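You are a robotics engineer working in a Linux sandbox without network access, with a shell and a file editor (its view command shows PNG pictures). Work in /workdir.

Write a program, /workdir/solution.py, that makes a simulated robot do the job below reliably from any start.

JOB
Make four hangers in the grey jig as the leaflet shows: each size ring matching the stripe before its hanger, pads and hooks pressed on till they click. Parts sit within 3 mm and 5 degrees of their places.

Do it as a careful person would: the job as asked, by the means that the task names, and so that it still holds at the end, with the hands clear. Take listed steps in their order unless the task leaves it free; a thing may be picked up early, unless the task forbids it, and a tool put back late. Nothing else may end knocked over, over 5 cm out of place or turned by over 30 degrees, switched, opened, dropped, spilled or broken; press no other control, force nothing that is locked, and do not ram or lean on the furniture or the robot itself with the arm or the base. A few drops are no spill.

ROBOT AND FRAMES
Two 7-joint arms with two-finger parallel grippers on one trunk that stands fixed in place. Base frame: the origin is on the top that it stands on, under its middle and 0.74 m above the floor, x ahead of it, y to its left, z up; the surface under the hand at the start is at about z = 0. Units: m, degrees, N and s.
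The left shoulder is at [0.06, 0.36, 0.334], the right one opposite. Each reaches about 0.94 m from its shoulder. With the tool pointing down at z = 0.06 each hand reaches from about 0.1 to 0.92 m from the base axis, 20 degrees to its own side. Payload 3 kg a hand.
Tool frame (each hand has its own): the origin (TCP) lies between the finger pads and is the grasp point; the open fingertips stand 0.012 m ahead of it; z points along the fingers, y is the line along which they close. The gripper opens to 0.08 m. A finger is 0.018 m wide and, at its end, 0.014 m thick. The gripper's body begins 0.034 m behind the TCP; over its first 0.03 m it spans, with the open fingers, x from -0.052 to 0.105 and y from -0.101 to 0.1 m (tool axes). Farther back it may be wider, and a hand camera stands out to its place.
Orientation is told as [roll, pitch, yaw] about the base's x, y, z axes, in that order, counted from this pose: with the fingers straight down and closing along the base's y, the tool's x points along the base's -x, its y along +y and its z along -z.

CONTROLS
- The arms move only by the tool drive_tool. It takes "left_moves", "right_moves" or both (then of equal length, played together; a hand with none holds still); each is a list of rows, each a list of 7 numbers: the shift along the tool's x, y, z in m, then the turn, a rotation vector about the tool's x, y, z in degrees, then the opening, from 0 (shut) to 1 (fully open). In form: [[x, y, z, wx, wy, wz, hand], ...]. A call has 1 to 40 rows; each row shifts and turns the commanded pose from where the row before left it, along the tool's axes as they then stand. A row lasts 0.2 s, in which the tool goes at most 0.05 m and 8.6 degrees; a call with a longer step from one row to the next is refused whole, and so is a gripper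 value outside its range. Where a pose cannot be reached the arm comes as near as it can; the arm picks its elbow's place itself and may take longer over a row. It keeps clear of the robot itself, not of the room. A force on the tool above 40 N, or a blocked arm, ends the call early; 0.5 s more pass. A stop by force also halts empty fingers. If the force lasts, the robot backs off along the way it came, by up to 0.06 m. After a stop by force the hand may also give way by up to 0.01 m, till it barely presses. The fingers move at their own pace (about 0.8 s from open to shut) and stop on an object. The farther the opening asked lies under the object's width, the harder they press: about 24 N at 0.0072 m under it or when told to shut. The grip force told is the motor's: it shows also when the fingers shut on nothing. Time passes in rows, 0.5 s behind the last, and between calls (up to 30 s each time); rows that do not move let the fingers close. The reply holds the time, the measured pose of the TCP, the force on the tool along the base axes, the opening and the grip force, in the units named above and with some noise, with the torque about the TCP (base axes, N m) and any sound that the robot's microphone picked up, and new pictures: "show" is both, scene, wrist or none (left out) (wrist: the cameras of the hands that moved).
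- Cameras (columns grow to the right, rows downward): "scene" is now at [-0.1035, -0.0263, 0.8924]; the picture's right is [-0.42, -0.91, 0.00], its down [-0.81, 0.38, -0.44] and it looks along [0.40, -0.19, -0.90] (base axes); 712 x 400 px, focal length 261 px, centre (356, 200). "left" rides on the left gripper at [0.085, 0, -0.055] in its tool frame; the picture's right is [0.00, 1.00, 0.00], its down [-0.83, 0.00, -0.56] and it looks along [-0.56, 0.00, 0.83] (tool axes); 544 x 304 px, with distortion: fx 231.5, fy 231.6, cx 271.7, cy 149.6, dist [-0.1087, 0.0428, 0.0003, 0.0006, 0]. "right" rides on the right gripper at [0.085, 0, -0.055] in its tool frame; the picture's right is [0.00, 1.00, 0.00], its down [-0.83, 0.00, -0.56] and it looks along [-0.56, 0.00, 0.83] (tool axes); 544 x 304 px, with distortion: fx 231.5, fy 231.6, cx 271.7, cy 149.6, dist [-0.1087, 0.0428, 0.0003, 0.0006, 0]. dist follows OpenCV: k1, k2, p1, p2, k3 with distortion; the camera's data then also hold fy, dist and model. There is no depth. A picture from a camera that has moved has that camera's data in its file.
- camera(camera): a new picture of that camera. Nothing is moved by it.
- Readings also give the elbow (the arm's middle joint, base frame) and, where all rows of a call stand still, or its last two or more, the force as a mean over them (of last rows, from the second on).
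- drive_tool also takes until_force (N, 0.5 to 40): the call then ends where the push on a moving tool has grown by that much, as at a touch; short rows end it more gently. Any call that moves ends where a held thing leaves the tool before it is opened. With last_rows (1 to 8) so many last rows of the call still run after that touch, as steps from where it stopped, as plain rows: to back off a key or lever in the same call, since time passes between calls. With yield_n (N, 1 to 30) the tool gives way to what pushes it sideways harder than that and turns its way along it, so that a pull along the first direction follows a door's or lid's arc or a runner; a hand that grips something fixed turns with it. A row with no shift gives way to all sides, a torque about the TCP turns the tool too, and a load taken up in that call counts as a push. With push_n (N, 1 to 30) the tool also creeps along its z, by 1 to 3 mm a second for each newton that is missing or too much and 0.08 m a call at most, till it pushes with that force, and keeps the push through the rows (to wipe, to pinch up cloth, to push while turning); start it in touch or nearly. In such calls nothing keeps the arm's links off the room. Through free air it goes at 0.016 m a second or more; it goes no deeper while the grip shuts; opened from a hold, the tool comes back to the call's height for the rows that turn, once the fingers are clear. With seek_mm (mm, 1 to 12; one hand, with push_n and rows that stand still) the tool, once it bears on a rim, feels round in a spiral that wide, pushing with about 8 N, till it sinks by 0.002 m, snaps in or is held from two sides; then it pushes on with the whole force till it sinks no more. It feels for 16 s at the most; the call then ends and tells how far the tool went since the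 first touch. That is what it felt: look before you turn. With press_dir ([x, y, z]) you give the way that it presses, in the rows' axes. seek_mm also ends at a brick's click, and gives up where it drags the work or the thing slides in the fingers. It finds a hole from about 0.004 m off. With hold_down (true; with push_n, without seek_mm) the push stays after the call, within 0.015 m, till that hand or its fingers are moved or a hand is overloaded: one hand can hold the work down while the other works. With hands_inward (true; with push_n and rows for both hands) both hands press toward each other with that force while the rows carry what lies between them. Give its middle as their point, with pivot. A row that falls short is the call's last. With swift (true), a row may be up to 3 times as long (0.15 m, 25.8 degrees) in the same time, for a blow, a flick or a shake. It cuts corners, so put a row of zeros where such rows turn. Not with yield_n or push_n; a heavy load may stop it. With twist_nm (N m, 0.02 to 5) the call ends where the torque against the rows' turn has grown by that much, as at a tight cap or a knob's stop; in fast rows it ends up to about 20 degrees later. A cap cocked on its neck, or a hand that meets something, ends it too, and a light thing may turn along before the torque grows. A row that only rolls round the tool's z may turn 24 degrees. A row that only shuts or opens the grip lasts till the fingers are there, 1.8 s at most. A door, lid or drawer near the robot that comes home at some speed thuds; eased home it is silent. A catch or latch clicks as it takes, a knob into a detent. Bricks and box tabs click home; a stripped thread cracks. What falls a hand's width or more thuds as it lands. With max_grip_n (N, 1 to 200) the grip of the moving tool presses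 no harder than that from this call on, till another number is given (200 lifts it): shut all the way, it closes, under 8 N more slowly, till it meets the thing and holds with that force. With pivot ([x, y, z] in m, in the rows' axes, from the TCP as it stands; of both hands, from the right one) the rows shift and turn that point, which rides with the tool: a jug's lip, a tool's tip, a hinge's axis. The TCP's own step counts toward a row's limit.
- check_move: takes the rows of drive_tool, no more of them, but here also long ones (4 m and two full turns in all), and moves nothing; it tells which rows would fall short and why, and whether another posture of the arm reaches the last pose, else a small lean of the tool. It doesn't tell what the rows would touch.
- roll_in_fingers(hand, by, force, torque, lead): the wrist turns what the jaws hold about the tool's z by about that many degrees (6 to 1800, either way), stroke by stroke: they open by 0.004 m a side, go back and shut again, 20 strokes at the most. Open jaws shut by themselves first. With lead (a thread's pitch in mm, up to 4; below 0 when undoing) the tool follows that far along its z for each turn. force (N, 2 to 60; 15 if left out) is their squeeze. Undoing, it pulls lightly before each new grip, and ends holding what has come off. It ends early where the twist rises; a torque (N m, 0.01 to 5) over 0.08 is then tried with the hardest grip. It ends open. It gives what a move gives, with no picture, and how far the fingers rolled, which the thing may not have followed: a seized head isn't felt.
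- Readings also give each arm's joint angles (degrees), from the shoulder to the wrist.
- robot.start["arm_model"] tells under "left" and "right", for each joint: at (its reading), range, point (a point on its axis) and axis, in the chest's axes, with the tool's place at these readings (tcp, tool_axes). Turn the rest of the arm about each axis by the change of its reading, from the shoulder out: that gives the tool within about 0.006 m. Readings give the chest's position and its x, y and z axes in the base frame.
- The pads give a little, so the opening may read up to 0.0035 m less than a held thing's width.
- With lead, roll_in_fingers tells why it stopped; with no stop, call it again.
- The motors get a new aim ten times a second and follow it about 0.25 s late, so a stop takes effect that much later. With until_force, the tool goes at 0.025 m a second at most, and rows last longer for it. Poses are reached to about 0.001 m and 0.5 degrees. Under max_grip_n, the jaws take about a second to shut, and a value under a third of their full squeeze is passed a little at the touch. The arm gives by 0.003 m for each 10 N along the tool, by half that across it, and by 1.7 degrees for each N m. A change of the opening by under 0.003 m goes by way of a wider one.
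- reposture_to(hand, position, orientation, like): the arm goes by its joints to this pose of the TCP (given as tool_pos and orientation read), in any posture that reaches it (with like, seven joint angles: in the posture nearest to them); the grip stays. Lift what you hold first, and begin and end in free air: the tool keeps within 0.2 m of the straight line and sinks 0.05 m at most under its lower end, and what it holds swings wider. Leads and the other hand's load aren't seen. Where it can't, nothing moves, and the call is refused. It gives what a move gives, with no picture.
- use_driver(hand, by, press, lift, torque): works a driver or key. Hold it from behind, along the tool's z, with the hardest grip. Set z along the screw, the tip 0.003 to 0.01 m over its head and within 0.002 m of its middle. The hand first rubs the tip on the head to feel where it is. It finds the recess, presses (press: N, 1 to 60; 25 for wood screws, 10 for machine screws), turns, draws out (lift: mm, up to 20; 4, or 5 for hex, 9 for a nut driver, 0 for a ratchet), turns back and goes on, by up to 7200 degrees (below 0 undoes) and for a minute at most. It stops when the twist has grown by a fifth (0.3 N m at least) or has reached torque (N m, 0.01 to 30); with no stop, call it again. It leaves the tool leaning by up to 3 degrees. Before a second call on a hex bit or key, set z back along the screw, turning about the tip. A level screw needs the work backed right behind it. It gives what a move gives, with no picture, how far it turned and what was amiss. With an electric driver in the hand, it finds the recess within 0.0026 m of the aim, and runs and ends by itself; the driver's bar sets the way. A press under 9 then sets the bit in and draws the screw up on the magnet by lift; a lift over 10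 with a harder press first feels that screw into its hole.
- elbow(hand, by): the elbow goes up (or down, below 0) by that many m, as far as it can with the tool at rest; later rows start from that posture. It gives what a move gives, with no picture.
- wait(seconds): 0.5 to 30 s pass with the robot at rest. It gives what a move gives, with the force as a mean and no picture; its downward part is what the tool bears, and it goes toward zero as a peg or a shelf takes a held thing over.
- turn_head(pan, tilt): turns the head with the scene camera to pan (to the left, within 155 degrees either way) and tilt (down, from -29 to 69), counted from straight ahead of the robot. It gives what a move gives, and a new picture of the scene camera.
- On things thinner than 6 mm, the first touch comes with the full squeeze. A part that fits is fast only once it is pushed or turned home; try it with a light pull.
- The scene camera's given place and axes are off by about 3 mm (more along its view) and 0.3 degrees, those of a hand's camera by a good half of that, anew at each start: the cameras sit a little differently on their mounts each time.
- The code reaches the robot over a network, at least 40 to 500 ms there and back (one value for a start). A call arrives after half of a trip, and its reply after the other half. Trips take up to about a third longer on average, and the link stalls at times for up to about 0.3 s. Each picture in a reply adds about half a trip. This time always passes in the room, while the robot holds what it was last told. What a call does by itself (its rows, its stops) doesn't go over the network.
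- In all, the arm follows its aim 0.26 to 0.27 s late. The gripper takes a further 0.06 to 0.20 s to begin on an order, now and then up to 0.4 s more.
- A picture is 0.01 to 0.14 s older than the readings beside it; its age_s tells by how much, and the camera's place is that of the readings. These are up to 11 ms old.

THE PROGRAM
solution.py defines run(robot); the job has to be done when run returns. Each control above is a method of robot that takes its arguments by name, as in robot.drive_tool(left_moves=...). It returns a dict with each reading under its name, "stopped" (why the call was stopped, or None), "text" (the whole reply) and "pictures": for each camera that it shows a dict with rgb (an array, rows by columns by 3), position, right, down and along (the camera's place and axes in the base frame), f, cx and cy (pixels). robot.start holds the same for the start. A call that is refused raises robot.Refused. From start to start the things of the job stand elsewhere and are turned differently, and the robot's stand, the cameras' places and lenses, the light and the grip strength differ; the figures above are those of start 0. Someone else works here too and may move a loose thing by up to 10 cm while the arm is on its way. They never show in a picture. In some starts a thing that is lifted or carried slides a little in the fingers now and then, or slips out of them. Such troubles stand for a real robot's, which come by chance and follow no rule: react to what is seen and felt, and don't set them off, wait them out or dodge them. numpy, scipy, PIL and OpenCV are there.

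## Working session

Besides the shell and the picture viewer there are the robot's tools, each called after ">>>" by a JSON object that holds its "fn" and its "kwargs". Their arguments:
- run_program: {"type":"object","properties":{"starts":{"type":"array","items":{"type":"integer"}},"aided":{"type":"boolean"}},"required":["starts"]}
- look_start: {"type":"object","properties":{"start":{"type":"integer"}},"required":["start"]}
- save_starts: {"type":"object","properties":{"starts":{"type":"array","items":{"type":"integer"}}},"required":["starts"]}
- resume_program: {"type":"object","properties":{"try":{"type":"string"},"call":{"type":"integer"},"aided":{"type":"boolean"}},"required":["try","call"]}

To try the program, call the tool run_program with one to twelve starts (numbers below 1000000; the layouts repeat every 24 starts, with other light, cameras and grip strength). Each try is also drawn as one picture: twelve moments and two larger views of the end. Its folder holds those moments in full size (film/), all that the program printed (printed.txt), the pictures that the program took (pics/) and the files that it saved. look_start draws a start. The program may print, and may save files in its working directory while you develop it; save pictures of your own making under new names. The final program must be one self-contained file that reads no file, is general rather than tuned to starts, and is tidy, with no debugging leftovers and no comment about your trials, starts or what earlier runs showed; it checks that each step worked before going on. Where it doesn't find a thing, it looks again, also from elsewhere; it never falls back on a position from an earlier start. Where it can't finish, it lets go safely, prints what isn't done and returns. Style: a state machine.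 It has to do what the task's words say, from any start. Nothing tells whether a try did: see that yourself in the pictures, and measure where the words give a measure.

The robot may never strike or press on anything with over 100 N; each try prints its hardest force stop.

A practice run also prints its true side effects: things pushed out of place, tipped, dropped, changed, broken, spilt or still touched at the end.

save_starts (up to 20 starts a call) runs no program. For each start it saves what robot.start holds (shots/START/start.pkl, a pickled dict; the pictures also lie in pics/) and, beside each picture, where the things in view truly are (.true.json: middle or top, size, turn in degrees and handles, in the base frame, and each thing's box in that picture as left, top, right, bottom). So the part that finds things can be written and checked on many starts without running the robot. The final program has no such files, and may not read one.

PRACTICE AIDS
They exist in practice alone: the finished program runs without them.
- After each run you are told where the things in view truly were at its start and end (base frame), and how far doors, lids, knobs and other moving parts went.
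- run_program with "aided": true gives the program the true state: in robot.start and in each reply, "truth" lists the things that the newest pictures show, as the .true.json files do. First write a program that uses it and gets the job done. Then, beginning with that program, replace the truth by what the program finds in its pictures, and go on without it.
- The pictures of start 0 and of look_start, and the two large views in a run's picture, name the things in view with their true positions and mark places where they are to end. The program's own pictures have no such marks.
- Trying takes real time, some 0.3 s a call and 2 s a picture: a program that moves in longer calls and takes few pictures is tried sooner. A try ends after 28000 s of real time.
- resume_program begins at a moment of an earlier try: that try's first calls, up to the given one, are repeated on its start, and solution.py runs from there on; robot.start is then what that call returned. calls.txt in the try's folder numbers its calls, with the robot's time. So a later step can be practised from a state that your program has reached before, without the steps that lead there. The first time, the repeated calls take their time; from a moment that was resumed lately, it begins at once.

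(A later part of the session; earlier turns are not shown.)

```bash
cd /workdir && cat src/i_parts.py
```

```text
# --------------------------------------------------------------------------------------------- finding the parts

PERHAPS, SURE = 0.28, 0.45
RING_TINTS = {"yellow": (55, 0.35, 9), "red": (0, 0.35, 12), "green": (122, 0.2, 30), "blue": (-140, 0.3, 25)}

# The point by which a small part shows on a map of the table, and its turns about x and y when it rests level or leans.
ANCHORS = {"pad": (0, 0, 0.009), "ring": (0, 0, 0.006), "hook": (0, 0, 0.011)}
REST_TILTS = {"body": (0, 90, -90), "pad": (0, 0, 0, 90, -90, 180), "ring": (0, 180), "hook": (0, 96, -96)}
RESTS = {kind: [(tilt, 0) for tilt in tilts] for kind, tilts in REST_TILTS.items()}
LEANS = {"pad": [(0, 0), (0, 20), (22, 0), (45, 0), (0, 90)],
         "ring": [(20, 0), (35, 0), (60, 0), (90, 0)],
         "hook": [(side * tilt, twist) for side in (-1, 1) for tilt in (118, 103, 87, 75, 62, 48, 33, 15)
                  for twist in (0, 0, -20, 20, -42, 42, -65, 65)]}


@lru_cache(maxsize=24)
def looks(view, kind, colour=""):
    """Two images for a kind of part: how much (0 to 1) each pixel has its tint, and a cue that falls at its outline."""
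    chroma = view.chroma
    strength, light = norm(chroma), np.log(view.smooth + 8) @ np.full(3, 1 / 3, np.float32)
    if kind == "ring":
        tint = tinted(chroma, *RING_TINTS[colour])
        along, across = np.moveaxis(chroma @ np.float32(turn(Z, RING_TINTS[colour][0])[:2, :2]), -1, 0)
        cue = 0.3 * tint + 0.5 * np.maximum(along - abs(across), -0.4) - 0.3 * light
    elif kind == "body":
        tint = ramp(strength, 0.45, 0.25) * ramp(light - np.percentile(light, 80), -1.4, -0.7)
        cue = light - np.maximum(strength, 0.05)
    else:
        shade = cv2.morphologyEx(light, cv2.MORPH_BLACKHAT, np.ones((45, 45), np.uint8))
        bluish = tinted(chroma, -140, 0.06, 35) * ramp(strength, 0.3, 0.22) * (kind == "pad")
        tint = np.maximum(bluish, ramp(shade, 0.3, 0.9) * ramp(strength, 0.45, 0.25) * (0.6 if kind == "pad" else 1))
        cue = 0.4 * bluish - 0.8 * np.maximum(chroma @ np.float32((0.77, 0.64)), 0) - light
    return [np.where(view.free, image, np.nan).astype(np.float32) for image in (tint, cue)]


@lru_cache(maxsize=None)
def outlines(kind, count=40):
    """For directions all round a part, evenly spaced points of its outline with their outward normals."""
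    shape = SHAPES[kind]
    heights, angles = np.linspace(-0.995, 0.995, 200), np.arange(200) * np.pi * (3 - np.sqrt(5))
    radii = np.sqrt(1 - heights ** 2)
    directions = np.column_stack([radii * np.cos(angles), radii * np.sin(angles), heights])
    tables = []
    for direction in directions:
        rim = (shape.face_a @ direction > 0) != (shape.face_b @ direction > 0)
        across = np.cross(shape.tangent[rim], direction)
        normals = unit(across) * np.sign((across * (shape.face_a + shape.face_b)[rim]).sum(1))[:, None]
        outside = np.isinf(shape.entry(10 * direction, shape.edge[rim] + 0.5 * MM * normals)[0])
        run = np.cumsum(norm(across) * shape.length[rim] * outside)
        chosen = np.searchsorted(run, (np.arange(count) + 0.5) / count * run[-1])
        tables.append((shape.edge[rim][chosen], normals[chosen]))
    return directions, np.array(tables, np.float32)


def in_batches(rate):
    """Lets a function that rates many frames work on a thousand at a time, which takes little memory."""
    def rate_all(frames, *others):
        return np.concatenate([rate(frames[first:first + 1000], *others) for first in range(0, len(frames), 1000)])
    return rate_all


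@in_batches
def outline_scores(frames, kind, colour, views, gap):
    """For many poses near one place, how clearly the cue falls across the part's outline in the views."""
    directions, tables = outlines(kind)
    middle = (frames[:, :3, :3] @ SHAPES[kind].middle + frames[:, :3, 3]).mean(0)
    scores = []
    for view in views:
        table = tables[(unit(view.eye - middle) @ frames[:, :3, :3] @ directions.T).argmax(1)]
        reach = np.float32(max(gap, 1.2 * norm(view.eye - middle) / view.focus[0]))
        points = np.concatenate([table[:, 0] - reach * table[:, 1], table[:, 0] + reach * table[:, 1]], axis=1)
        seen = (inverse(view.frame) @ frames).astype(np.float32)
        pixels = view.pixels(*np.moveaxis(seen[:, :3, :3] @ points.transpose(0, 2, 1) + seen[:, :3, 3:], 1, 0))
        inner, outer = np.split(sample(looks(view, kind, colour)[1], pixels), 2, axis=1)
        falls = np.nan_to_num((inner - outer) / (abs(inner - outer) + 0.12))
        scores.append(np.maximum(falls, -0.3 * falls if kind == "pad" else -1).mean(1))
    return np.mean(scores, 0)


def scatter(frames, pivot, shift, turn_deg, random):
    """Shifts and turns frames at random about a point of their own."""
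    moved = frames.copy()
    turns = Rotation.from_rotvec(random.normal(size=(len(frames), 3)) * np.radians(turn_deg)).as_matrix()
    moved[:, :3, :3] = turns @ frames[:, :3, :3]
    moved[:, :3, 3] += (frames - moved)[:, :3, :3] @ pivot + random.normal(size=(len(frames), 3)) * shift
    return moved


def likely_poses(kind, colour, place, views, floors, level):
    """A random search, from coarse to fine, for the poses near a place whose outline fits the pictures best."""
    random, shape = np.random.default_rng(0), SHAPES[kind]
    count = {"pad": 700, "ring": 300, "hook": 2500 if level else 12000}[kind]
    angles = np.column_stack([random.choice((RESTS if level else LEANS)[kind], count), random.uniform(0, 360, count)])
    frames = np.tile(np.eye(4), (count, 1, 1))
    frames[:, :3, :3] = Rotation.from_euler("xyz", angles, degrees=True).as_matrix()
    frames[:, :3, 3] = place - frames[:, :3, :3] @ ANCHORS[kind]
    frames[:, 2, 3] = random.choice(floors, count) - (frames[:, 2, :3] @ shape.corners.T).min(1)
    shifts, turns = (X + Y, Z) if level else (X + Y + Z,) * 2
    frames = scatter(frames, shape.middle, 0.004 * shifts * (1, 1, 0.4), 0, random)
    scores = outline_scores(frames, kind, colour, views, 0.0028)
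    for keep, size in ((24, 2.5), (16, 2), (14, 1.5), (12, 1.1), (10, 0.8), (8, 0.5)):
        parents = frames[np.argsort(-scores)[:keep]]
        brood = scatter(np.repeat(parents, 25, 0), shape.middle, 0.7 * size * MM * shifts,
                        np.degrees(size * MM / min(shape.radius, 0.05)) * turns, random)
        brood[::25] = parents
        scores = outline_scores(brood, kind, colour, views, size * MM).reshape(keep, 25)
        frames, scores = brood.reshape(keep, 25, 4, 4)[np.arange(keep), scores.argmax(1)], scores.max(1)
        if scores.max() < 0.22:
            return []
    return list(frames[np.argsort(-scores)[:2 if level else 6]])


@lru_cache(maxsize=4)
def edge_nearness(view, reach):
    """How near (within a reach in px) each pixel is to an edge, more than is usual round it; for 8 directions."""
    logs = np.log(cv2.GaussianBlur(np.float32(view.rgb), (0, 0), 1) + 30)
    dx, dy = cv2.Sobel(logs, -1, 1, 0), cv2.Sobel(logs, -1, 0, 1)
    plain = cv2.Canny(np.int16(1000 * dx), np.int16(1000 * dy), 100, 250, L2gradient=True) * view.free == 0
    doubled = np.arctan2(2 * (dx * dy).sum(2), (dx * dx - dy * dy).sum(2))
    distances = (cv2.distanceTransform(np.uint8(plain | (np.cos(doubled - k * np.pi / 4) < 0.85)), cv2.DIST_L2, 3)
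                 for k in range(8))
    maps = (np.exp(-(distance / reach) ** 2) for distance in distances)
    return np.vstack([np.int16(1000 * (near - 0.7 * cv2.blur(near, (61, 61))) * view.free) for near in maps])


@in_batches
def body_scores(frames, views, reach, count):
    """For many poses of a body, how well its outline runs along edges with something pale on their inner side."""
    directions, tables = outlines("body", count)
    scores = 0
    for view in views:
        seen, height = (inverse(view.frame) @ frames).astype(np.float32), len(view.rgb)
        table = tables[(np.einsum("ni,nij->nj", seen[:, :3, 3], seen[:, :3, :3]) @ np.float32(directions.T)).argmin(1)]
        points = np.concatenate([table[:, 0], table[:, 0] - 0.006 * table[:, 1]], axis=1)
        pixels = view.pixels(*np.moveaxis(seen[:, :3, :3] @ points.transpose(0, 2, 1) + seen[:, :3, 3:], 1, 0))
        rim, inner = np.split(pixels, 2, axis=1)
        direction = np.round(np.arctan2(*(rim - inner).T[::-1]).T * 8 / np.pi) % 8
        rim[..., 1] = np.clip(rim[..., 1], 0, height - 1) + direction * height
        pale = np.nan_to_num(sample(looks(view, "body")[0], inner))
        scores += (sample(edge_nearness(view, reach), rim) * (0.2 + 0.8 * pale)).mean(1)
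    return scores / len(views) / 1000


def likely_bodies(place, reach, views, known):
    """A random search, from coarse to fine, for the poses of a body that may have fallen anywhere round a place."""
    random, shape = np.random.default_rng(0), SHAPES["body"]
    frames = []
    for _ in range(20):
        angles = random.uniform((-125, 0, 0), (125, 0, 180), (10000, 3)) + random.normal(size=(10000, 3)) * 5 * Y
        batch = np.tile(np.eye(4), (10000, 1, 1))
        batch[:, :3, :3] = Rotation.from_euler("xyz", angles, degrees=True).as_matrix()
        batch[:, :3, 3] = place + random.uniform(-reach, reach, (10000, 3)) - batch[:, :3, :3] @ shape.middle
        batch[:, 2, 3] = random.uniform(0, 0.02, 10000) - (batch[:, 2, :3] @ shape.corners.T).min(1)
        frames.extend(batch[np.argsort(-body_scores(batch, views, 9, 24))[:100]])
    frames = np.array(frames)
    scores = body_scores(frames, views, 9, 48)
    for keep, size in ((1200, 8), (600, 6), (300, 5), (150, 4), (80, 3), (60, 3), (40, 2), (30, 2)):
        marks = (frames[:, :3, :3] @ (PART_BALLS["body"][:, :3] - 0.005 * Z).T + frames[:, :3, 3:]).transpose(0, 2, 1)
        order = np.argsort(0.3 * sum((body.distance(marks) < 0.002).mean(1) for body in known) - scores)
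        cells = np.hstack([marks[:, -1], marks[:, 0] + marks[:, -2], abs(marks[:, 0] - marks[:, -2])])[order] // 0.02
        parents = frames[order[np.sort(np.unique(cells, axis=0, return_index=True)[1])][:keep]]
        changes = scatter(np.tile(np.eye(4), (30 * len(parents), 1, 1)), 0.03 * Z, size * MM / 2,
                          size * np.array([0.86, 0.34, 0.34]), random)
        changes[::30] = np.eye(4)
        brood = np.repeat(parents, 30, 0) @ changes
        scores = body_scores(brood, views, size, 48).reshape(-1, 30)
        frames, scores = brood[30 * np.arange(len(parents)) + scores.argmax(1)], scores.max(1)
    return list(frames[np.argsort(-scores)[:10]])


def certainty(part, views, screens):
    """How well (0 to 1) the pictures show such a part at its pose: its tint, and its edges in all directions."""
    found, weakest, tinged, total = 0.0, 0.0, 0.0, 20.0
    for view in views:
        edges = visible_edges(view, part, screens)
        if len(edges.points):
            tint, cue = looks(view, part.kind, part.colour)
            offsets, clear = find_edges(view, edges, 2)
            inner, outer = (edges.pixels + side * edges.normals for side in (-1.5, 1.5))
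            mask = view.outline([part])
            on_outline = sample(mask, outer + edges.normals / 2) == 0
            falls = ramp(np.nan_to_num(sample(cue, inner) - sample(cue, outer)), -0.04, 0.1)
            lengths = edges.lengths * np.where(on_outline, 1, 0.7)
            borne_out = lengths * clear * np.exp(-(offsets / 1.6) ** 2) * np.where(on_outline, 0.5 + 0.5 * falls, 1)
            across = (edges.normals @ lathe([(1 / MM, 0)], 16)[:8, :2].T) ** 4
            found += borne_out.sum()
            weakest += lengths.sum() * (borne_out @ across / (lengths @ across + 1)).min()
            tinged += lengths.sum() * np.nan_to_num(tint[mask > 0]).mean()
            total += lengths.sum()
    return float(np.sqrt(found * weakest) / total * ramp(tinged / total, -0.05, 0.12))


def ribbing(pad, views):
    """How strongly the pictures show ribs on the face that is taken for a pad's top; None if none sees that face."""
    face = to_world(pad.frame, box(np.arange(-18, 18, 0.5), range(-6, 7), (17.5,)))
    strengths = []
    for view in views:
        if angle_between(view.eye - pad.middle, pad.frame[:3, 2]) < 72 and view.shows(face).all():
            ribs = np.log(sample(np.float32(view.rgb), view.project(face)).reshape(6, 2 * RIB_PITCH, -1).mean(2) + 8)
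            waves = np.fft.rfft(ribs - np.linspace(0, 1, 2 * RIB_PITCH) * np.gradient(ribs.mean(1))[:, None])[:, 1:3]
            strengths.append(norm(np.median(np.hstack([waves.real, waves.imag]), 0)) / (2 * RIB_PITCH))
    return max(strengths, default=None)


def best_views(place, views, screens, count=4):
    """The nearest views, from different sides, that show a place."""
    marks = place + 0.01 * np.vstack([X, -X, Y, -Y, Z, 0 * Z])
    merits = {view: view.shows(marks, screens).mean() ** 2 / norm(view.eye - place) for view in views}
    chosen = []
    while len(chosen) < count and merits and max(merits.values()) > 0.8:
        best = max(merits, key=merits.get)
        chosen.append(best)
        merits = {view: merit * (0.6 + 0.4 * ramp(angle_between(view.eye - place, best.eye - place), 0, 30))
                  for view, merit in merits.items() if view is not best}
    return chosen


def faces(eye, part):
    """Whether a part shows its form to an eye: a hook does not when it is seen edge-on."""
    return part.kind != "hook" or abs(unit(eye - part.middle) @ part.frame[:3, 1]) > 0.3


def right_way_up(pad, views, screens):
    """A pad's outline is much the same on each of its four long faces; its channel and its ribs tell them apart."""
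    def merit(guess):
        ribs = ribbing(guess, views)
        return (certainty(guess, views, screens) + 0.04 * (guess.tilt < 45)
                + (0 if ribs is None else np.interp(ribs, (0.003, 0.014, 0.03), (-0.04, 0.1, 0.2))))

    middle = pose(pad.shape.middle)
    return max((replace(pad, frame=pad.frame @ middle @ pose(axes=turn(X, roll)) @ inverse(middle))
                for roll in (0, 90, 180, 270)), key=merit)


def right_way_round(hook, views, screens):
    """Which way a hook's tip points shows only in views of its flat side."""
    views = [view for view in views if faces(view.eye, hook)]
    return max((replace(hook, frame=hook.frame @ pose(axes=turn(Z, yaw))) for yaw in (0, 180)),
               key=lambda guess: certainty(guess, views, screens))


def settled(part, world):
    """The part as it comes to rest when it is let go just above a level place."""
    up = max((part.frame[:3, :3] @ turn(X, tilt)[2] for tilt in REST_TILTS[part.kind]), key=lambda up: up[2])
    tipping = pose(part.middle, turn(unit(np.cross(up, Z)), angle_between(up, Z))) @ pose(-part.middle)
    part = replace(part, frame=tipping @ part.frame)
    return replace(part, frame=shifted(part.frame, (world.floor(part.middle[None])[0] - part.bottom) * Z))


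def judge(part, views, world, level):
    """Fits a guess to the pictures and rates it. It has to rest on something, and likelier does so level."""
    screens = world.screens(part.middle)
    fit(part, views, screens, reaches=(3, 2, 1.5, 1), **(ON_THE_LEVEL if level else {}))
    if not level:
        rest = settled(part, world)
        points, moved = (to_world(thing.frame, part.shape.points) for thing in (rest, part))
        feet = points[points[:, 2] < rest.bottom + 2 * MM]
        if (norm(points - moved).max() < 0.0045 and norm(spin_of(inverse(rest.frame) @ part.frame)) < 0.14
                and np.mean(abs(world.floor(feet) - rest.bottom) < MM) > 0.9):
            return judge(rest, views, world, level=True)
    roughly_known = (world.room + world.mounts) * (part.kind == "body")
    gap = min(max(part.gap(thing), 0 if thing in roughly_known else -1) for thing in world.near(part.middle, 0.2))
    part.certainty = certainty(part, views, screens) * float(ramp(abs(gap), 0.012, 0.002)) * (1 if level else 0.92)
    if not level:
        part.frame = shifted(part.frame, np.clip(-min(map(part.gap, world.supports)), 0, 0.003) * Z)
    return part


def seen_in_hand(part, tool, view, slides, swings):
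    """A held part as the hand's camera shows it. It may have slid down and swung by about one of the given amounts."""
    down = unit(tool[:3, 1] * tool[2, 1] - Z)
    about = pose(tool[:3, 3], np.column_stack([np.cross(tool[:3, 1], down), tool[:3, 1], down]))
    merits = {}
    for slide, swing in itertools.product(slides, swings):
        guess = replace(part, frame=about @ pose(slide * Z, turn(Y, swing)) @ inverse(about) @ part.frame)
        fit(guess, [view], reaches=(5, 3, 2, 1.5, 1), shift_mm=(0.5, 0.2, 0.5), turn_deg=(3, 2, 0.5), about=about)
        merits[guess] = edge_support(guess, [view], creases=True) - 0.04 * bool(slide) - 0.002 * abs(swing)
    return max(merits, key=merits.get)


def presence(part, views, world):
    """How well (0 to 1) the pictures show a part just where it is meant to be."""
    seen, screens = replace(part), world.screens(part.middle, part)
    fit(seen, views, screens, reaches=(2, 1.5, 1), shift_mm=0.5, turn_deg=0.5)
    return edge_support(seen, views, screens, creases=True) * (norm(seen.middle - part.middle) < 0.003)


def identify(kind, colour, place, views, world):
    """The parts of a kind that fit the pictures best near a place."""
    views = best_views(place, views, world.screens(place))
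    floors = world.floor(place + 0.012 * np.array([X, Y, -X, -Y]))
    parts = []
    for level in (True, False):
        if len(views) > 1 and not any(part.certainty > 0.72 for part in parts):
            parts += [judge(Thing(kind, SHAPES[kind], frame, colour=colour), views, world, level)
                      for frame in likely_poses(kind, colour, place, views[:3], floors, level)]
    return parts


def stray_bodies(views, world, low, high):
    """The bodies that fit the pictures best in a part of the table, apart from those that are known."""
    known = [part for part in world.parts if part.kind == "body"]
    middles = [np.linspace(a, b, 2 * int((b - a) / 0.245) + 3)[1::2] for a, b in zip(low, high)]
    parts = []
    for place in to_world(world.jig.frame, [(x, y, 0.03) for x, y in itertools.product(*middles)]):
        sights = best_views(place, views, [])
        if len(sights) > 1:
            parts += [judge(Thing("body", SHAPES["body"], frame), sights, world, level=False)
                      for frame in likely_bodies(place, 0.13, sights, known)]
    return [part for part in parts if part.certainty > 0.35]


def spots(kinds, views, world, low, high):
    """Places in a part of the table where two views agree that something has a part's tint, the clearest first."""
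    grids = np.array([to_world(world.jig.frame, ground_grid(low, high, z)) for z in (0.008, 0.014, 0.02, 0.027)])
    tallies = np.zeros((len(grids), len(kinds), 4) + grids.shape[1:3], np.float32)
    for view, (grid, tally) in itertools.product(views, zip(grids, tallies)):
        pixels = view.project(grid)
        behind = view.eye + (grid - view.eye) * view.eye[2] / (view.eye[2] - grid[0, 0, 2])
        pixels[world.overhang(behind, far_side=False) > -0.004] = -1
        for kind, (most, second, total, count) in zip(kinds, tally):
            tint = sample(looks(view, *kind)[0] + 1, pixels) - 1
            count += tint >= 0
            tint = np.fmax(tint, 0)
            total += tint
            second[:], most[:] = np.clip(tint, second, most), np.maximum(most, tint)
    found = []
    for kind, (_, second, total, count) in zip(kinds, np.moveaxis(tallies, 0, 2)):
        levels = [cv2.GaussianBlur(agreed, (0, 0), 1.6) - cv2.GaussianBlur(agreed, (0, 0), 6)
                  for agreed in np.sqrt(second * total / np.maximum(count, 1))]
        vote, level = np.max(levels, 0), np.argmax(levels, 0)
        peaks = np.nonzero((vote == cv2.dilate(vote, np.ones((7, 7), np.uint8))) & (vote > 0.16))
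        found += [(vote[i, j], kind, grids[level[i, j], i, j]) for i, j in zip(*peaks)]
    return [(kind, place) for _, kind, place in sorted(found, key=lambda spot: -spot[0])
            if min(mount.distance(place) for mount in world.mounts) > -0.005]


def admit(guesses, views, world, enough=PERHAPS):
    """Adds the surest guesses to the world, as far as the kit has such parts."""
    for guess in sorted(guesses, key=lambda part: -part.certainty):
        least = SURE if guess.kind != "body" and world.jig.distance(guess.middle) < 0.012 else enough
        if (guess.certainty > least and world.missing(guess.name) and world.overhang(guess.middle) < 0
                and not any(guess.overlaps(part) for part in world.parts)):
            if guess.kind in ("pad", "hook"):
                screens, orient = world.screens(guess.middle), right_way_up if guess.kind == "pad" else right_way_round
                guess = orient(guess, best_views(guess.middle, views, screens, 6), screens)
            world.parts.append(guess)


def update_parts(world, views, around=None, reach=0.12):
    """Replaces what is known of the loose parts, on the whole table or round a place, by what the views show."""
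    low, high = TABLE_SPAN
    expected = [part for part in world.parts if not part.fitted]
    if around is None:
        expected += [Thing("body", SHAPES["body"], slot) for slot in world.rack_slots]
    else:
        middle = to_local(world.jig.frame, around)[:2]
        low, high = np.maximum(low, middle - reach), np.minimum(high, middle + reach)
        expected = [part for part in expected if norm(part.middle - around) < reach]
    sights = {part: best_views(part.top, views, world.screens(part.middle, part)) for part in expected}
    in_sight = [part for part in expected if len(sights[part]) > 1]
    guesses = []
    for part in in_sight:
        others = world.without(*(known for known in world.parts if known.overlaps(part)))
        guesses += [judge(replace(part), sights[part], others, level) for level in {part.tilt < 0.1, False}]
        if part.kind == "hook" and part.certainty < 0.55:
            swung = (part.frame @ pose(0.05 * Z, turn(Y, swing)) @ pose(-0.05 * Z) for swing in (-20, -10, 10, 20))
            guesses += [judge(replace(part, frame=frame), sights[part], others, False) for frame in swung]
    world.parts = [part for part in world.parts if part not in in_sight]
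    bodies = [guess for guess in guesses if guess.kind == "body"]
    admit(bodies, views, world, 0.22 if around is None else 0.42)
    if world.missing(("body", "")):
        admit(bodies + stray_bodies(views, world, low, high), views, world, 0.22)
    missing = [name for name in KIT if name[0] in ANCHORS and world.missing(name)]
    for name, place in spots(missing, views, world, low, high):
        if not any(part.distance(place) < 0.002 for part in world.parts + [g for g in guesses if g.certainty > 0.62]):
            guesses += identify(*name, place, views, world)
    admit(guesses, views, world)
```

```bash
cd /workdir && cat src/z_job.py
```

```text
# ------------------------------------------------------------------------------------------------------- the job

@dataclass
class Fitting:
    """How a kind of part goes into its seat: how deep, the force of a touch, and the pushes to try till it clicks."""
    depth: float
    touch: float
    presses: tuple = ()


FITTINGS = {"body": Fitting(0.011, 5), "pad": Fitting(0.015, 4, (15, 19, 24, 29)),
            "ring": Fitting(0.024, 3), "hook": Fitting(0.012, 3, (15, 19, 24))}
SURVEY_PLACES = ((-0.13, 0.1), (0.09, 0.1), (0.09, 0.3), (0.09, 0.5), (-0.13, 0.5), (-0.13, 0.3))
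MOST_SETBACKS, MOST_SEARCHES = 60, 3


def leaflet_seats(jig, colours):
    """All seats in the leaflet's order: bodies, pads, rings, hooks. Hanger 1 is the farthest."""
    hangers = list(enumerate(zip(JIG_SLOTS[::-1], colours[::-1]), 1))
    return [Seat(f"{kind} of hanger {number}", kind, colour, jig @ slot @ place)
            for kind, places in (("body", [pose()]), ("pad", PAD_SEATS), ("ring", [RING_SEAT]), ("hook", [HOOK_SEAT]))
            for number, (slot, colour) in hangers for place in places]


def urgency(part):
    """Parts that are seen clearly go first, and hooks that lie, as they need the most room in the jig.

    So do bodies that lean, as they may weigh on others. The nearest body is the handiest for sweeping, so it is kept.
    """
    if part.kind == "body":
        return part.certainty / 3 + min(part.tilt, 40) / 30 + part.middle[0]
    return part.certainty + (part.kind == "hook") * min(part.tilt, 40) / 30


class Job:
    """The state machine. Each state is a method that returns the next state; a Trouble leads to the state recover."""

    def __init__(self, robot):
        self.robot = robot
        models = {side: Kinematics(side, robot.start) for side in ("left", "right")}
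        self.world = World([model.shoulder for model in models.values()])
        self.arms = [Arm(robot, side, model, self.world) for side, model in models.items()]
        self.arms[0].other, self.arms[1].other = self.arms[::-1]
        self.seats, self.setbacks, self.tried_grasps, self.swept, self.searches = [], [], [], [], 0
        self.part = self.arm = self.grasp = self.picking = self.placing = None
        self.jig_was_pushed = False

    def run(self, state):
        while state:
            try:
                state = state()
            except Trouble as trouble:
                print(f"Setback in {state.__name__}: {trouble}")
                self.setbacks.append(self.part.middle if self.part else np.zeros(3))
                state = self.recover if len(self.setbacks) < MOST_SETBACKS else self.finish

    # What the states share.

    @property
    def due_seats(self):
        """The open seats of the leaflet's first unfinished step."""
        empty = [seat for seat in self.seats if not seat.part]
        return [seat for seat in empty if seat.kind == empty[0].kind]

    def seats_for(self, part):
        return [seat for seat in self.due_seats if seat.kind == part.kind and part.colour in ("", seat.colour)]

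    def setbacks_at(self, part):
        return sum(1 for place in self.setbacks if norm((place - part.middle)[:2]) < 0.02)

    def arms_for(self, place):
        return sorted(self.arms, key=lambda arm: abs(norm((place - arm.kinematics.shoulder)[:2]) - 0.4))

    def jig_views(self, arm, height):
        """An arm's pictures of the jig from three sides."""
        arm.other.park()
        target, side = to_world(self.world.jig.frame, height * Z), np.sign(arm.kinematics.shoulder[1])
        return [view for yaw in (-90, -170, -10)
                for view in arm.view(target, (0.23, 0.3), yaws=side * yaw + np.r_[0, -20, 20], pitches=(15, 25, 34))]

    def table_views(self):
        """Each arm's pictures of the jig and of its own half of the table; from other sides with each search."""
        views, jig = [], self.world.jig.frame
        for arm, side in zip(self.arms, (1, -1)):
            views += self.jig_views(arm, STRIPE_Z)
            yaws = side * (np.array([0, -30, 30]) + (0, -70, 70)[self.searches % 3])
            for x, y in SURVEY_PLACES:
                pitches = (34, 45) if x < 0 else (34,)
                tries = (arm.view(to_world(jig, (x + ahead, side * y, 0)), (0.3,), yaws=yaws, pitches=pitches)
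                         for ahead in (0, 0.04, 0.08))
                views += next(filter(None, tries), [])
        return views

    def close_view(self, part, views):
        """One more picture of a part, from another side than the given ones."""
        def drawback(eye):
            apart = min([angle_between(eye - target, view.eye - target) for view in views], default=90)
            hidden = np.any([thing.hides(eye, marks) for thing in screens], axis=0).mean()
            edge_on = not any(faces(place, part) for place in [eye] + [view.eye for view in views[-2:]])
            return max(0, 45 - apart) / 5 + 20 * hidden + 6 * edge_on

        target, screens = part.middle, self.world.screens(part.middle, part)
        marks = target + 0.008 * np.vstack([X, -X, Y, -Y, Z])
        for arm in self.arms_for(target):
            arm.other.park()
            found = arm.view(target, (0.19, 0.23, 0.27), drawback=drawback)
            if found:
                return found
        return []

    def examine(self, sought):
        """Looks closely at a part from two sides, or from more till its pose is clear. Returns it as it is seen."""
        views = []
        for _ in range(4):
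            views += self.close_view(sought, views)
            if len(views) > 1:
                update_parts(self.world, views[-3:], sought.middle)
                near = [part for part in self.world.parts
                        if part.name == sought.name and not part.fitted and norm(part.middle - sought.middle) < 0.025]
                sought = min(near, key=lambda part: norm(part.middle - sought.middle), default=sought)
                is_clear = (sought.certainty > (PERHAPS if sought.kind == "body" else SURE)
                            and any(faces(view.eye, sought) for view in views[-3:]))
                if near and is_clear and (sought.tilt < 5 or len(views) > 2):
                    break
        if len(views) < 2 or sought not in self.world.parts:
            raise Trouble(f"no {sought.kind} is to be seen where it was")
        return sought

    def goals(self, make_goals, places):
        """The goals of the chosen part for any grasp. They cost more for a grasp like one that has failed."""
        def goals_for(grasp):
            failures = sum(norm(bad.point - grasp.point) < 0.01 and np.sum((bad.tool * grasp.tool)[:3, :3]) > 2.9
                           for bad in self.tried_grasps)
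            return [(cost + 2 * failures, tool, seat) for cost, tool, seat in make_goals(self.part, grasp, places)]
        return goals_for

    def adopt(self, plan):
        """Takes on a plan for the chosen part's transfer, if there is one."""
        if plan:
            self.arm, self.grasp, self.picking, self.placing = plan
        return bool(plan)

    def turn_to(self, hindrance):
        """Chooses a part that is in the chosen part's way in its stead, if there is one that may yet be moved."""
        if not hindrance or self.setbacks_at(hindrance) > 3:
            return False
        self.setbacks.append(self.part.middle)
        self.part = hindrance
        return True

    @property
    def cornered(self):
        """The parts that lie too near an arm's column, as far as the chosen part can be used to slide them out."""
        return [part for part in self.world.parts if self.part.kind == "body" and part.kind != "body"
                and norm(self.world.off_columns(part.middle)) < CORNERED and self.setbacks_at(part) < 3]

    @property
    def stuck(self):
        """The cornered parts that no hand could take firmly, even with nothing in its way."""
        cleared = self.world.without(*self.world.loose_parts)
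        return [part for part in self.cornered if not can_take(self.arms, cleared, part)]

    def strokes_for(self, parts, world, reaches=FULL_REACHES):
        return [stroke for part in parts for stroke in strokes(world, self.part, part, reaches)]

    def check_hold(self, has_failed=False):
        """Makes sure that the part is still in the fingers, and takes note if it has swung or slid there."""
        arm, part = self.arm, self.part
        part.frame = arm.tool @ arm.hold
        if arm.width < 0.002:
            raise Trouble(f"the {part.kind} slipped out of the fingers")
        slid_far = arm.grip_has_changed
        in_doubt = has_failed or abs(arm.width - arm.held_width) > 0.00025
        if in_doubt or arm.width < 0.009:
            slides = np.arange(0, part.shape.radius / 3, 0.003) if in_doubt else [0]
            swings = np.arange(-3, 4) * (3 if part.kind == "body" else 6) if has_failed and part.kind != "pad" else [0]
            arm.take(part, inverse(arm.tool) @ seen_in_hand(part, arm.tool, arm.look(), slides, swings).frame)
        if slid_far:
            raise Trouble(f"the {part.kind} slid in the fingers")

    def check_jig(self):
        """Measures the jig again, as it stands loose, and moves the seats with it. Returns the pictures."""
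        views, jig = self.jig_views(self.arms_for(self.world.jig.middle)[0], 0.05), self.world.jig.frame
        stripes, fitted = Thing("stripes", STRIPES, jig), [seat.part for seat in self.seats if seat.part]
        fit(stripes, views, fitted, creases=False, **ON_THE_LEVEL)
        if edge_support(stripes, views, fitted) > 0.6:
            self.world.jig.frame = stripes.frame
            for rider in self.seats + fitted:
                rider.frame = stripes.frame @ inverse(jig) @ rider.frame
        self.jig_was_pushed = False
        return views

    def check_seat(self, seat, views):
        """Makes sure that a part without a click sits in its seat, with a closer look where the views leave doubt."""
        if presence(seat.part, views, self.world) < 0.45:
            self.check_jig()
            views = self.close_view(seat.part, [])
            views += self.close_view(seat.part, views)
            if views and max(presence(seat.part, [view], self.world) for view in views) < 0.33:
                self.part, seat.part, self.part.fitted = seat.part, None, False
                raise Trouble(f"the {seat.label} is not in its place")

    def go_in(self, way):
        """From free air to just above a contact."""
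        arm, frames = self.arm, way.frames[-2::-1]
        path = arm.kinematics.follow(arm.joints, frames)
        if path is None or arm.gaps(path, LINK_BALLS, arm.held, arm.hold).min() < 0 or not arm.can_glide(frames):
            raise arm.bar(way.posture, "cannot reach down")
        arm.way_back = way.frames[-2:]
        arm.ease_to(frames[0])

    @property
    def goal(self):
        """The frame that the part is to have at the end of its transfer."""
        return self.placing.frames[0] @ self.grasp.hold

    # The states.

    def find_station(self):
        from_head = (self.robot.turn_head(pan=pan, tilt=62)["pictures"]["scene"] for pan in (0, 40, -40))
        from_hands = (self.robot.camera(camera=arm.side)["pictures"][arm.side] for arm in self.arms)
        pictures = itertools.chain([self.robot.start["pictures"]["scene"]], from_head, from_hands)
        found = next(filter(None, (find_jig([View(picture, Lens())]) for picture in pictures)), None)
        if not found:
            return self.finish
        self.world.set_jig(found[0])
        self.world.room.append(Thing("wall", CLUTTER, found[0]))
        return self.survey

    def survey(self):
        """Measures the jig, the cameras and the boards, and finds the parts."""
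        self.arms[0].park()
        views = self.table_views()
        found = find_jig([view for view in views if norm(view.eye - self.world.jig.middle) < 0.25])
        jig = calibrate(found[0], views) if found else None
        if jig is None:
            self.searches += 1
            raise Trouble("the jig's stripes are not clear in the pictures")
        for arm in self.arms:
            balance_colours(jig, [view for view in views if view.lens is arm.lens])
        self.world.set_jig(jig)
        self.world.boards = find_boards(jig, views)
        self.seats = leaflet_seats(jig, found[1])
        update_parts(self.world, views)
        return self.choose

    def search(self):
        """Looks over the whole table again for parts that are missing."""
        self.searches += 1
        update_parts(self.world, self.table_views())
        return self.choose

    def choose(self):
        """Takes a part for the step that is due. One that lies in the jig goes before all others."""
        if not self.due_seats:
            return self.final_check
        parts = [part for part in self.world.loose_parts if self.setbacks_at(part) < 8]
        parts = list(filter(self.world.is_trapped, parts)) or list(filter(self.seats_for, parts))
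        astray = self.part and self.world.missing(self.part.name) and not self.part.fitted
        if not parts or astray and not self.searches:
            return self.search if self.searches < MOST_SEARCHES else self.finish
        self.part = max(parts, key=lambda part: urgency(part) - self.setbacks_at(part))
        return self.inspect

    def inspect(self):
        self.part = self.examine(self.part)
        return self.plan_sweep if self.cornered else self.plan

    def plan_sweep(self):
        """On its way to the jig a body frees the parts that a hand could hardly get at. For the last, room is made."""
        arms, world, body = self.arms_for(self.part.middle), self.world, self.part
        movable = [part for part in world.loose_parts if part.kind != "body" and part not in self.cornered]
        stuck = self.stuck if len(self.due_seats) == 1 else []
        for parts, reaches in ((self.cornered, FULL_REACHES), (stuck, SHORT_REACHES)):
            goals = self.goals(stroke_goals, self.strokes_for(parts, world, reaches))
            if self.adopt(plan_transfer(arms, world, body, goals)):
                return self.pick
            goals = self.goals(stroke_goals, self.strokes_for(stuck, world.without(*movable), reaches))
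            if self.turn_to(in_the_way(arms, world, body, goals, movable)):
                return self.inspect
        return self.plan

    def plan(self):
        """Straight into a seat if that can be done. Else the part, or what is in its way, first goes to a free spot."""
        arms, world, part = self.arms_for(self.part.middle), self.world, self.part
        movable = world.without(part).loose_parts
        for ends, goals in ((2, self.goals(seat_goals, self.seats_for(part))),
                            (1, self.goals(spot_goals, world.free_spots(part)))):
            if self.adopt(plan_transfer(arms, world, part, goals)):
                return self.pick
            if self.turn_to(in_the_way(arms, world, part, goals, movable, ends)):
                return self.inspect
        if world.is_trapped(part):
            return self.plan_lift_out
        raise Trouble(f"there is no way to take the {part.kind}")

    def plan_lift_out(self):
        """A hanger that shuts the chosen part in goes to the rack. Its seat is due again once the part is out."""
        world, trapped = self.world, self.part
        filled = [seat for seat in self.seats if seat.kind == "body" and seat.part]
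        for seat in sorted(filled, key=lambda seat: abs(to_local(seat.frame, trapped.middle)[1])):
            hanger = self.part = seat.part
            world.unite(hanger, seat.colour)
            free = [replace(seat, frame=slot) for slot in world.rack_slots
                    if min(map(replace(hanger, frame=slot).gap, world.loose_parts)) > 0.004]
            if self.adopt(plan_transfer(self.arms_for(hanger.middle), world, hanger, self.goals(seat_goals, free))):
                seat.part, hanger.fitted = None, False
                return self.pick
        self.part = trapped
        raise Trouble(f"the {trapped.kind} is shut in by the hangers")

    def pick(self):
        """Grips the part, after a last look at it. A rough grasp is light, so that the part does not shoot out."""
        arm, part, grasp = self.arm, self.part, self.grasp
        arm.other.park()
        arm.travel(self.picking.posture)
        arm.set_fingers(self.picking.opening)
        self.go_in(self.picking)
        if presence(part, [arm.look()], self.world) < 0.28 - 0.15 * self.setbacks_at(part):
            raise Trouble(f"the {part.kind} is not where it was")
        self.tried_grasps.append(grasp)
        arm.ease_to(grasp.tool)
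        arm.set_fingers(0, 6 if grasp.rough else 200)
        if arm.width < 0.002 or not grasp.rough and abs(arm.width + 0.0008 - grasp.width) > 0.002:
            arm.set_fingers(self.picking.opening)
            raise Trouble(f"the fingers did not close on the {part.kind} as planned")
        error = inverse(arm.tool) @ grasp.tool
        part.frame = grasp.frame
        arm.take(part, pose(error[:3, 3] * (X + Z), spin(spin_of(error) * Y)) @ grasp.hold)
        return self.lift

    def lift(self):
        """Lifts the part gently, so that nothing comes along with it. One that is jammed aslant is set straight."""
        arm, part, above = self.arm, self.part, self.picking.frames[1]
        if not arm.feel([above], 3) and not arm.feel([above], 1.5) or arm.load() > 2.5:
            straight = pose(part.frame[:3, 3], (settled(part, self.world) if part.tilt < 25 else part).frame[:3, :3])
            low = straight @ inverse(arm.hold)
            arm.feel([self.grasp.tool, low], 12)
            arm.way_back = [pose(frame[:3, 3] + (low - self.grasp.tool)[:3, 3], low[:3, :3]) for frame in arm.way_back]
            arm.feel([shifted(low, 0.025 * Z)], 8)
            if arm.load() > 2.5:
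                arm.feel([low], 12)
                arm.let_go(self.picking.opening)
                raise Trouble(f"the {part.kind} is stuck")
        arm.withdraw()
        return self.carry

    def carry(self):
        if self.placing.stroke:
            self.setbacks.append(self.placing.stroke.part.middle)
        self.arm.travel(self.placing.posture)
        self.check_hold()
        self.go_in(self.placing)
        self.check_hold()
        return self.insert if self.placing.seat else self.sweep if self.placing.stroke else self.set_down

    def sweep(self):
        """Slides a cornered part out with the end of the held body."""
        arm, part = self.arm, self.placing.stroke.part
        end, start, _ = (frame @ inverse(arm.hold) for frame in self.placing.stroke.frames)
        arm.ease_to(start)
        arm.feel([end], 4)
        gone = (arm.tool - start)[:3, 3] * (X + Y)
        part.frame = shifted(part.frame, gone - RUN_UP * unit(gone))
        self.swept.append(part)
        arm.glide([start], 0.01)
        arm.withdraw()
        return self.replan

    def insert(self):
        """Lowers the part till it touches, feels for the way in if it bears on a rim, and pushes it home."""
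        arm, fitting, up = self.arm, FITTINGS[self.part.kind], self.goal[:3, 2]
        clicks = arm.clicks
        for spiral in (4, 6):
            home = self.goal @ inverse(arm.hold)
            start = shifted(home, (fitting.depth + 0.008) * up)
            down = (-up @ home[:3, :3]).tolist()
            arm.feel([start], 6)
            arm.feel([start, shifted(home, -0.005 * up)], fitting.touch, 0.002)
            if (arm.tool - home)[:3, 3] @ up > 0.0025:
                arm.stay(3, seek_mm=spiral, push_n=10, press_dir=down)
                self.jig_was_pushed |= spiral > 4 or norm((arm.tool - home)[:2, 3]) > 0.002
            is_in = (arm.tool - home)[:3, 3] @ up < 0.55 * fitting.depth
            for force in fitting.presses:
                if is_in and arm.clicks == clicks and not arm.grip_has_changed:
                    arm.stay(8, push_n=force, press_dir=down)
            if arm.clicks > clicks if fitting.presses else is_in:
                self.placing.seat.part, self.part.fitted = self.part, self.placing.seat in self.seats
                self.searches, self.world.reserved = 0, []
                return self.release
            arm.glide([shifted(arm.tool, (fitting.depth + 0.008) * up)], 0.005)
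            self.check_hold(has_failed=True)
        raise Trouble(f"the {self.placing.seat.label} did not go home")

    def set_down(self):
        down = self.goal @ inverse(self.arm.hold)
        self.arm.feel([shifted(down, 0.008 * Z)], 3)
        self.arm.feel([shifted(down, -0.004 * Z)], 2, 0.0008)
        self.setbacks.append(self.grasp.point)
        return self.release

    def release(self):
        arm, part = self.arm, self.part
        part.frame = self.goal if part.fitted else settled(replace(part, frame=arm.tool @ arm.hold), self.world).frame
        arm.let_go(self.placing.opening)
        arm.withdraw()
        if part.fitted and not FITTINGS[part.kind].presses:
            self.check_seat(self.placing.seat, [arm.look()])
        if self.jig_was_pushed:
            self.check_jig()
        return self.check_sweeps if part.kind == "body" and part.fitted else self.choose

    def check_sweeps(self):
        """Looks where the swept parts have got to. If one is stuck yet, the last body comes out of the jig again."""
        while self.swept:
            with suppress(Trouble):
                self.examine(self.swept.pop())
        if not self.seats_for(self.part) and self.stuck and self.setbacks_at(self.part) < 2:
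            self.setbacks.append(self.part.middle)
            self.placing.seat.part, self.part.fitted = None, False
            return self.plan_sweep
        return self.choose

    def recover(self):
        """Brings the hands back to free air, and takes note if a part has been lost from one."""
        arm, part = self.arm, self.part
        if arm and arm.held:
            arm.read(self.robot.wait(seconds=2))
        if arm and arm.held and arm.width < 0.002:
            part.frame = arm.tool @ arm.hold
            at_goal = norm((part.frame - self.goal)[:2, 3]) < 0.005
            part.frame = self.goal if at_goal else settled(part, self.world).frame
            arm.let_go(self.placing.opening)
        for hand in self.arms:
            hand.withdraw()
        if arm and arm.held:
            return self.replan
        if part in self.world.parts and not part.fitted and self.setbacks_at(part) < 2:
            return self.inspect
        return self.choose if self.seats else self.survey

    def replan(self):
        """A new goal for a part that is still held: its seat by another way, or a place where it can be taken anew."""
        arm, part = self.arm, self.part
        self.check_hold()
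        grasp = self.grasp = replace(self.grasp, tool=arm.tool, frame=arm.tool @ arm.hold)
        hopeful = (part.kind == "body" or arm.is_barred(self.placing.posture)) and self.setbacks_at(part) < 3
        choices = [stroke_goals(part, grasp, self.strokes_for(self.cornered, self.world)),
                   seat_goals(part, grasp, self.seats_for(part)) if hopeful else [],
                   spot_goals(part, grasp, self.world.free_spots(part))]
        placings = (plan_placing(arm, self.world, part, grasp, goals, arm.joints) for goals in choices)
        self.placing = next(filter(None, placings), self.picking)
        if not arm.is_barred(self.placing.posture):
            return self.carry
        arm.put_down()
        return self.inspect

    def final_check(self):
        """Looks at the finished hangers from three sides. All their other parts are locked to the bodies."""
        views = self.check_jig()
        for seat in self.seats:
            if seat.kind == "body":
                screens = self.world.screens(seat.part.middle, seat.part)
                self.check_seat(seat, best_views(seat.part.middle, views, screens))
        return self.finish

    def finish(self):
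        """Sets down what is still held, clears the hands and tells what is not done."""
        for arm in self.arms:
            with suppress(Trouble):
                if arm.held:
                    arm.put_down()
                arm.withdraw()
                arm.park()
        undone = [seat.label for seat in self.seats if not seat.part] if self.seats else ["the jig was not found"]
        print("Not done: " + ", ".join(undone) if undone else "All four hangers are made.")


def run(robot):
    job = Job(robot)
    job.run(job.find_station)
```

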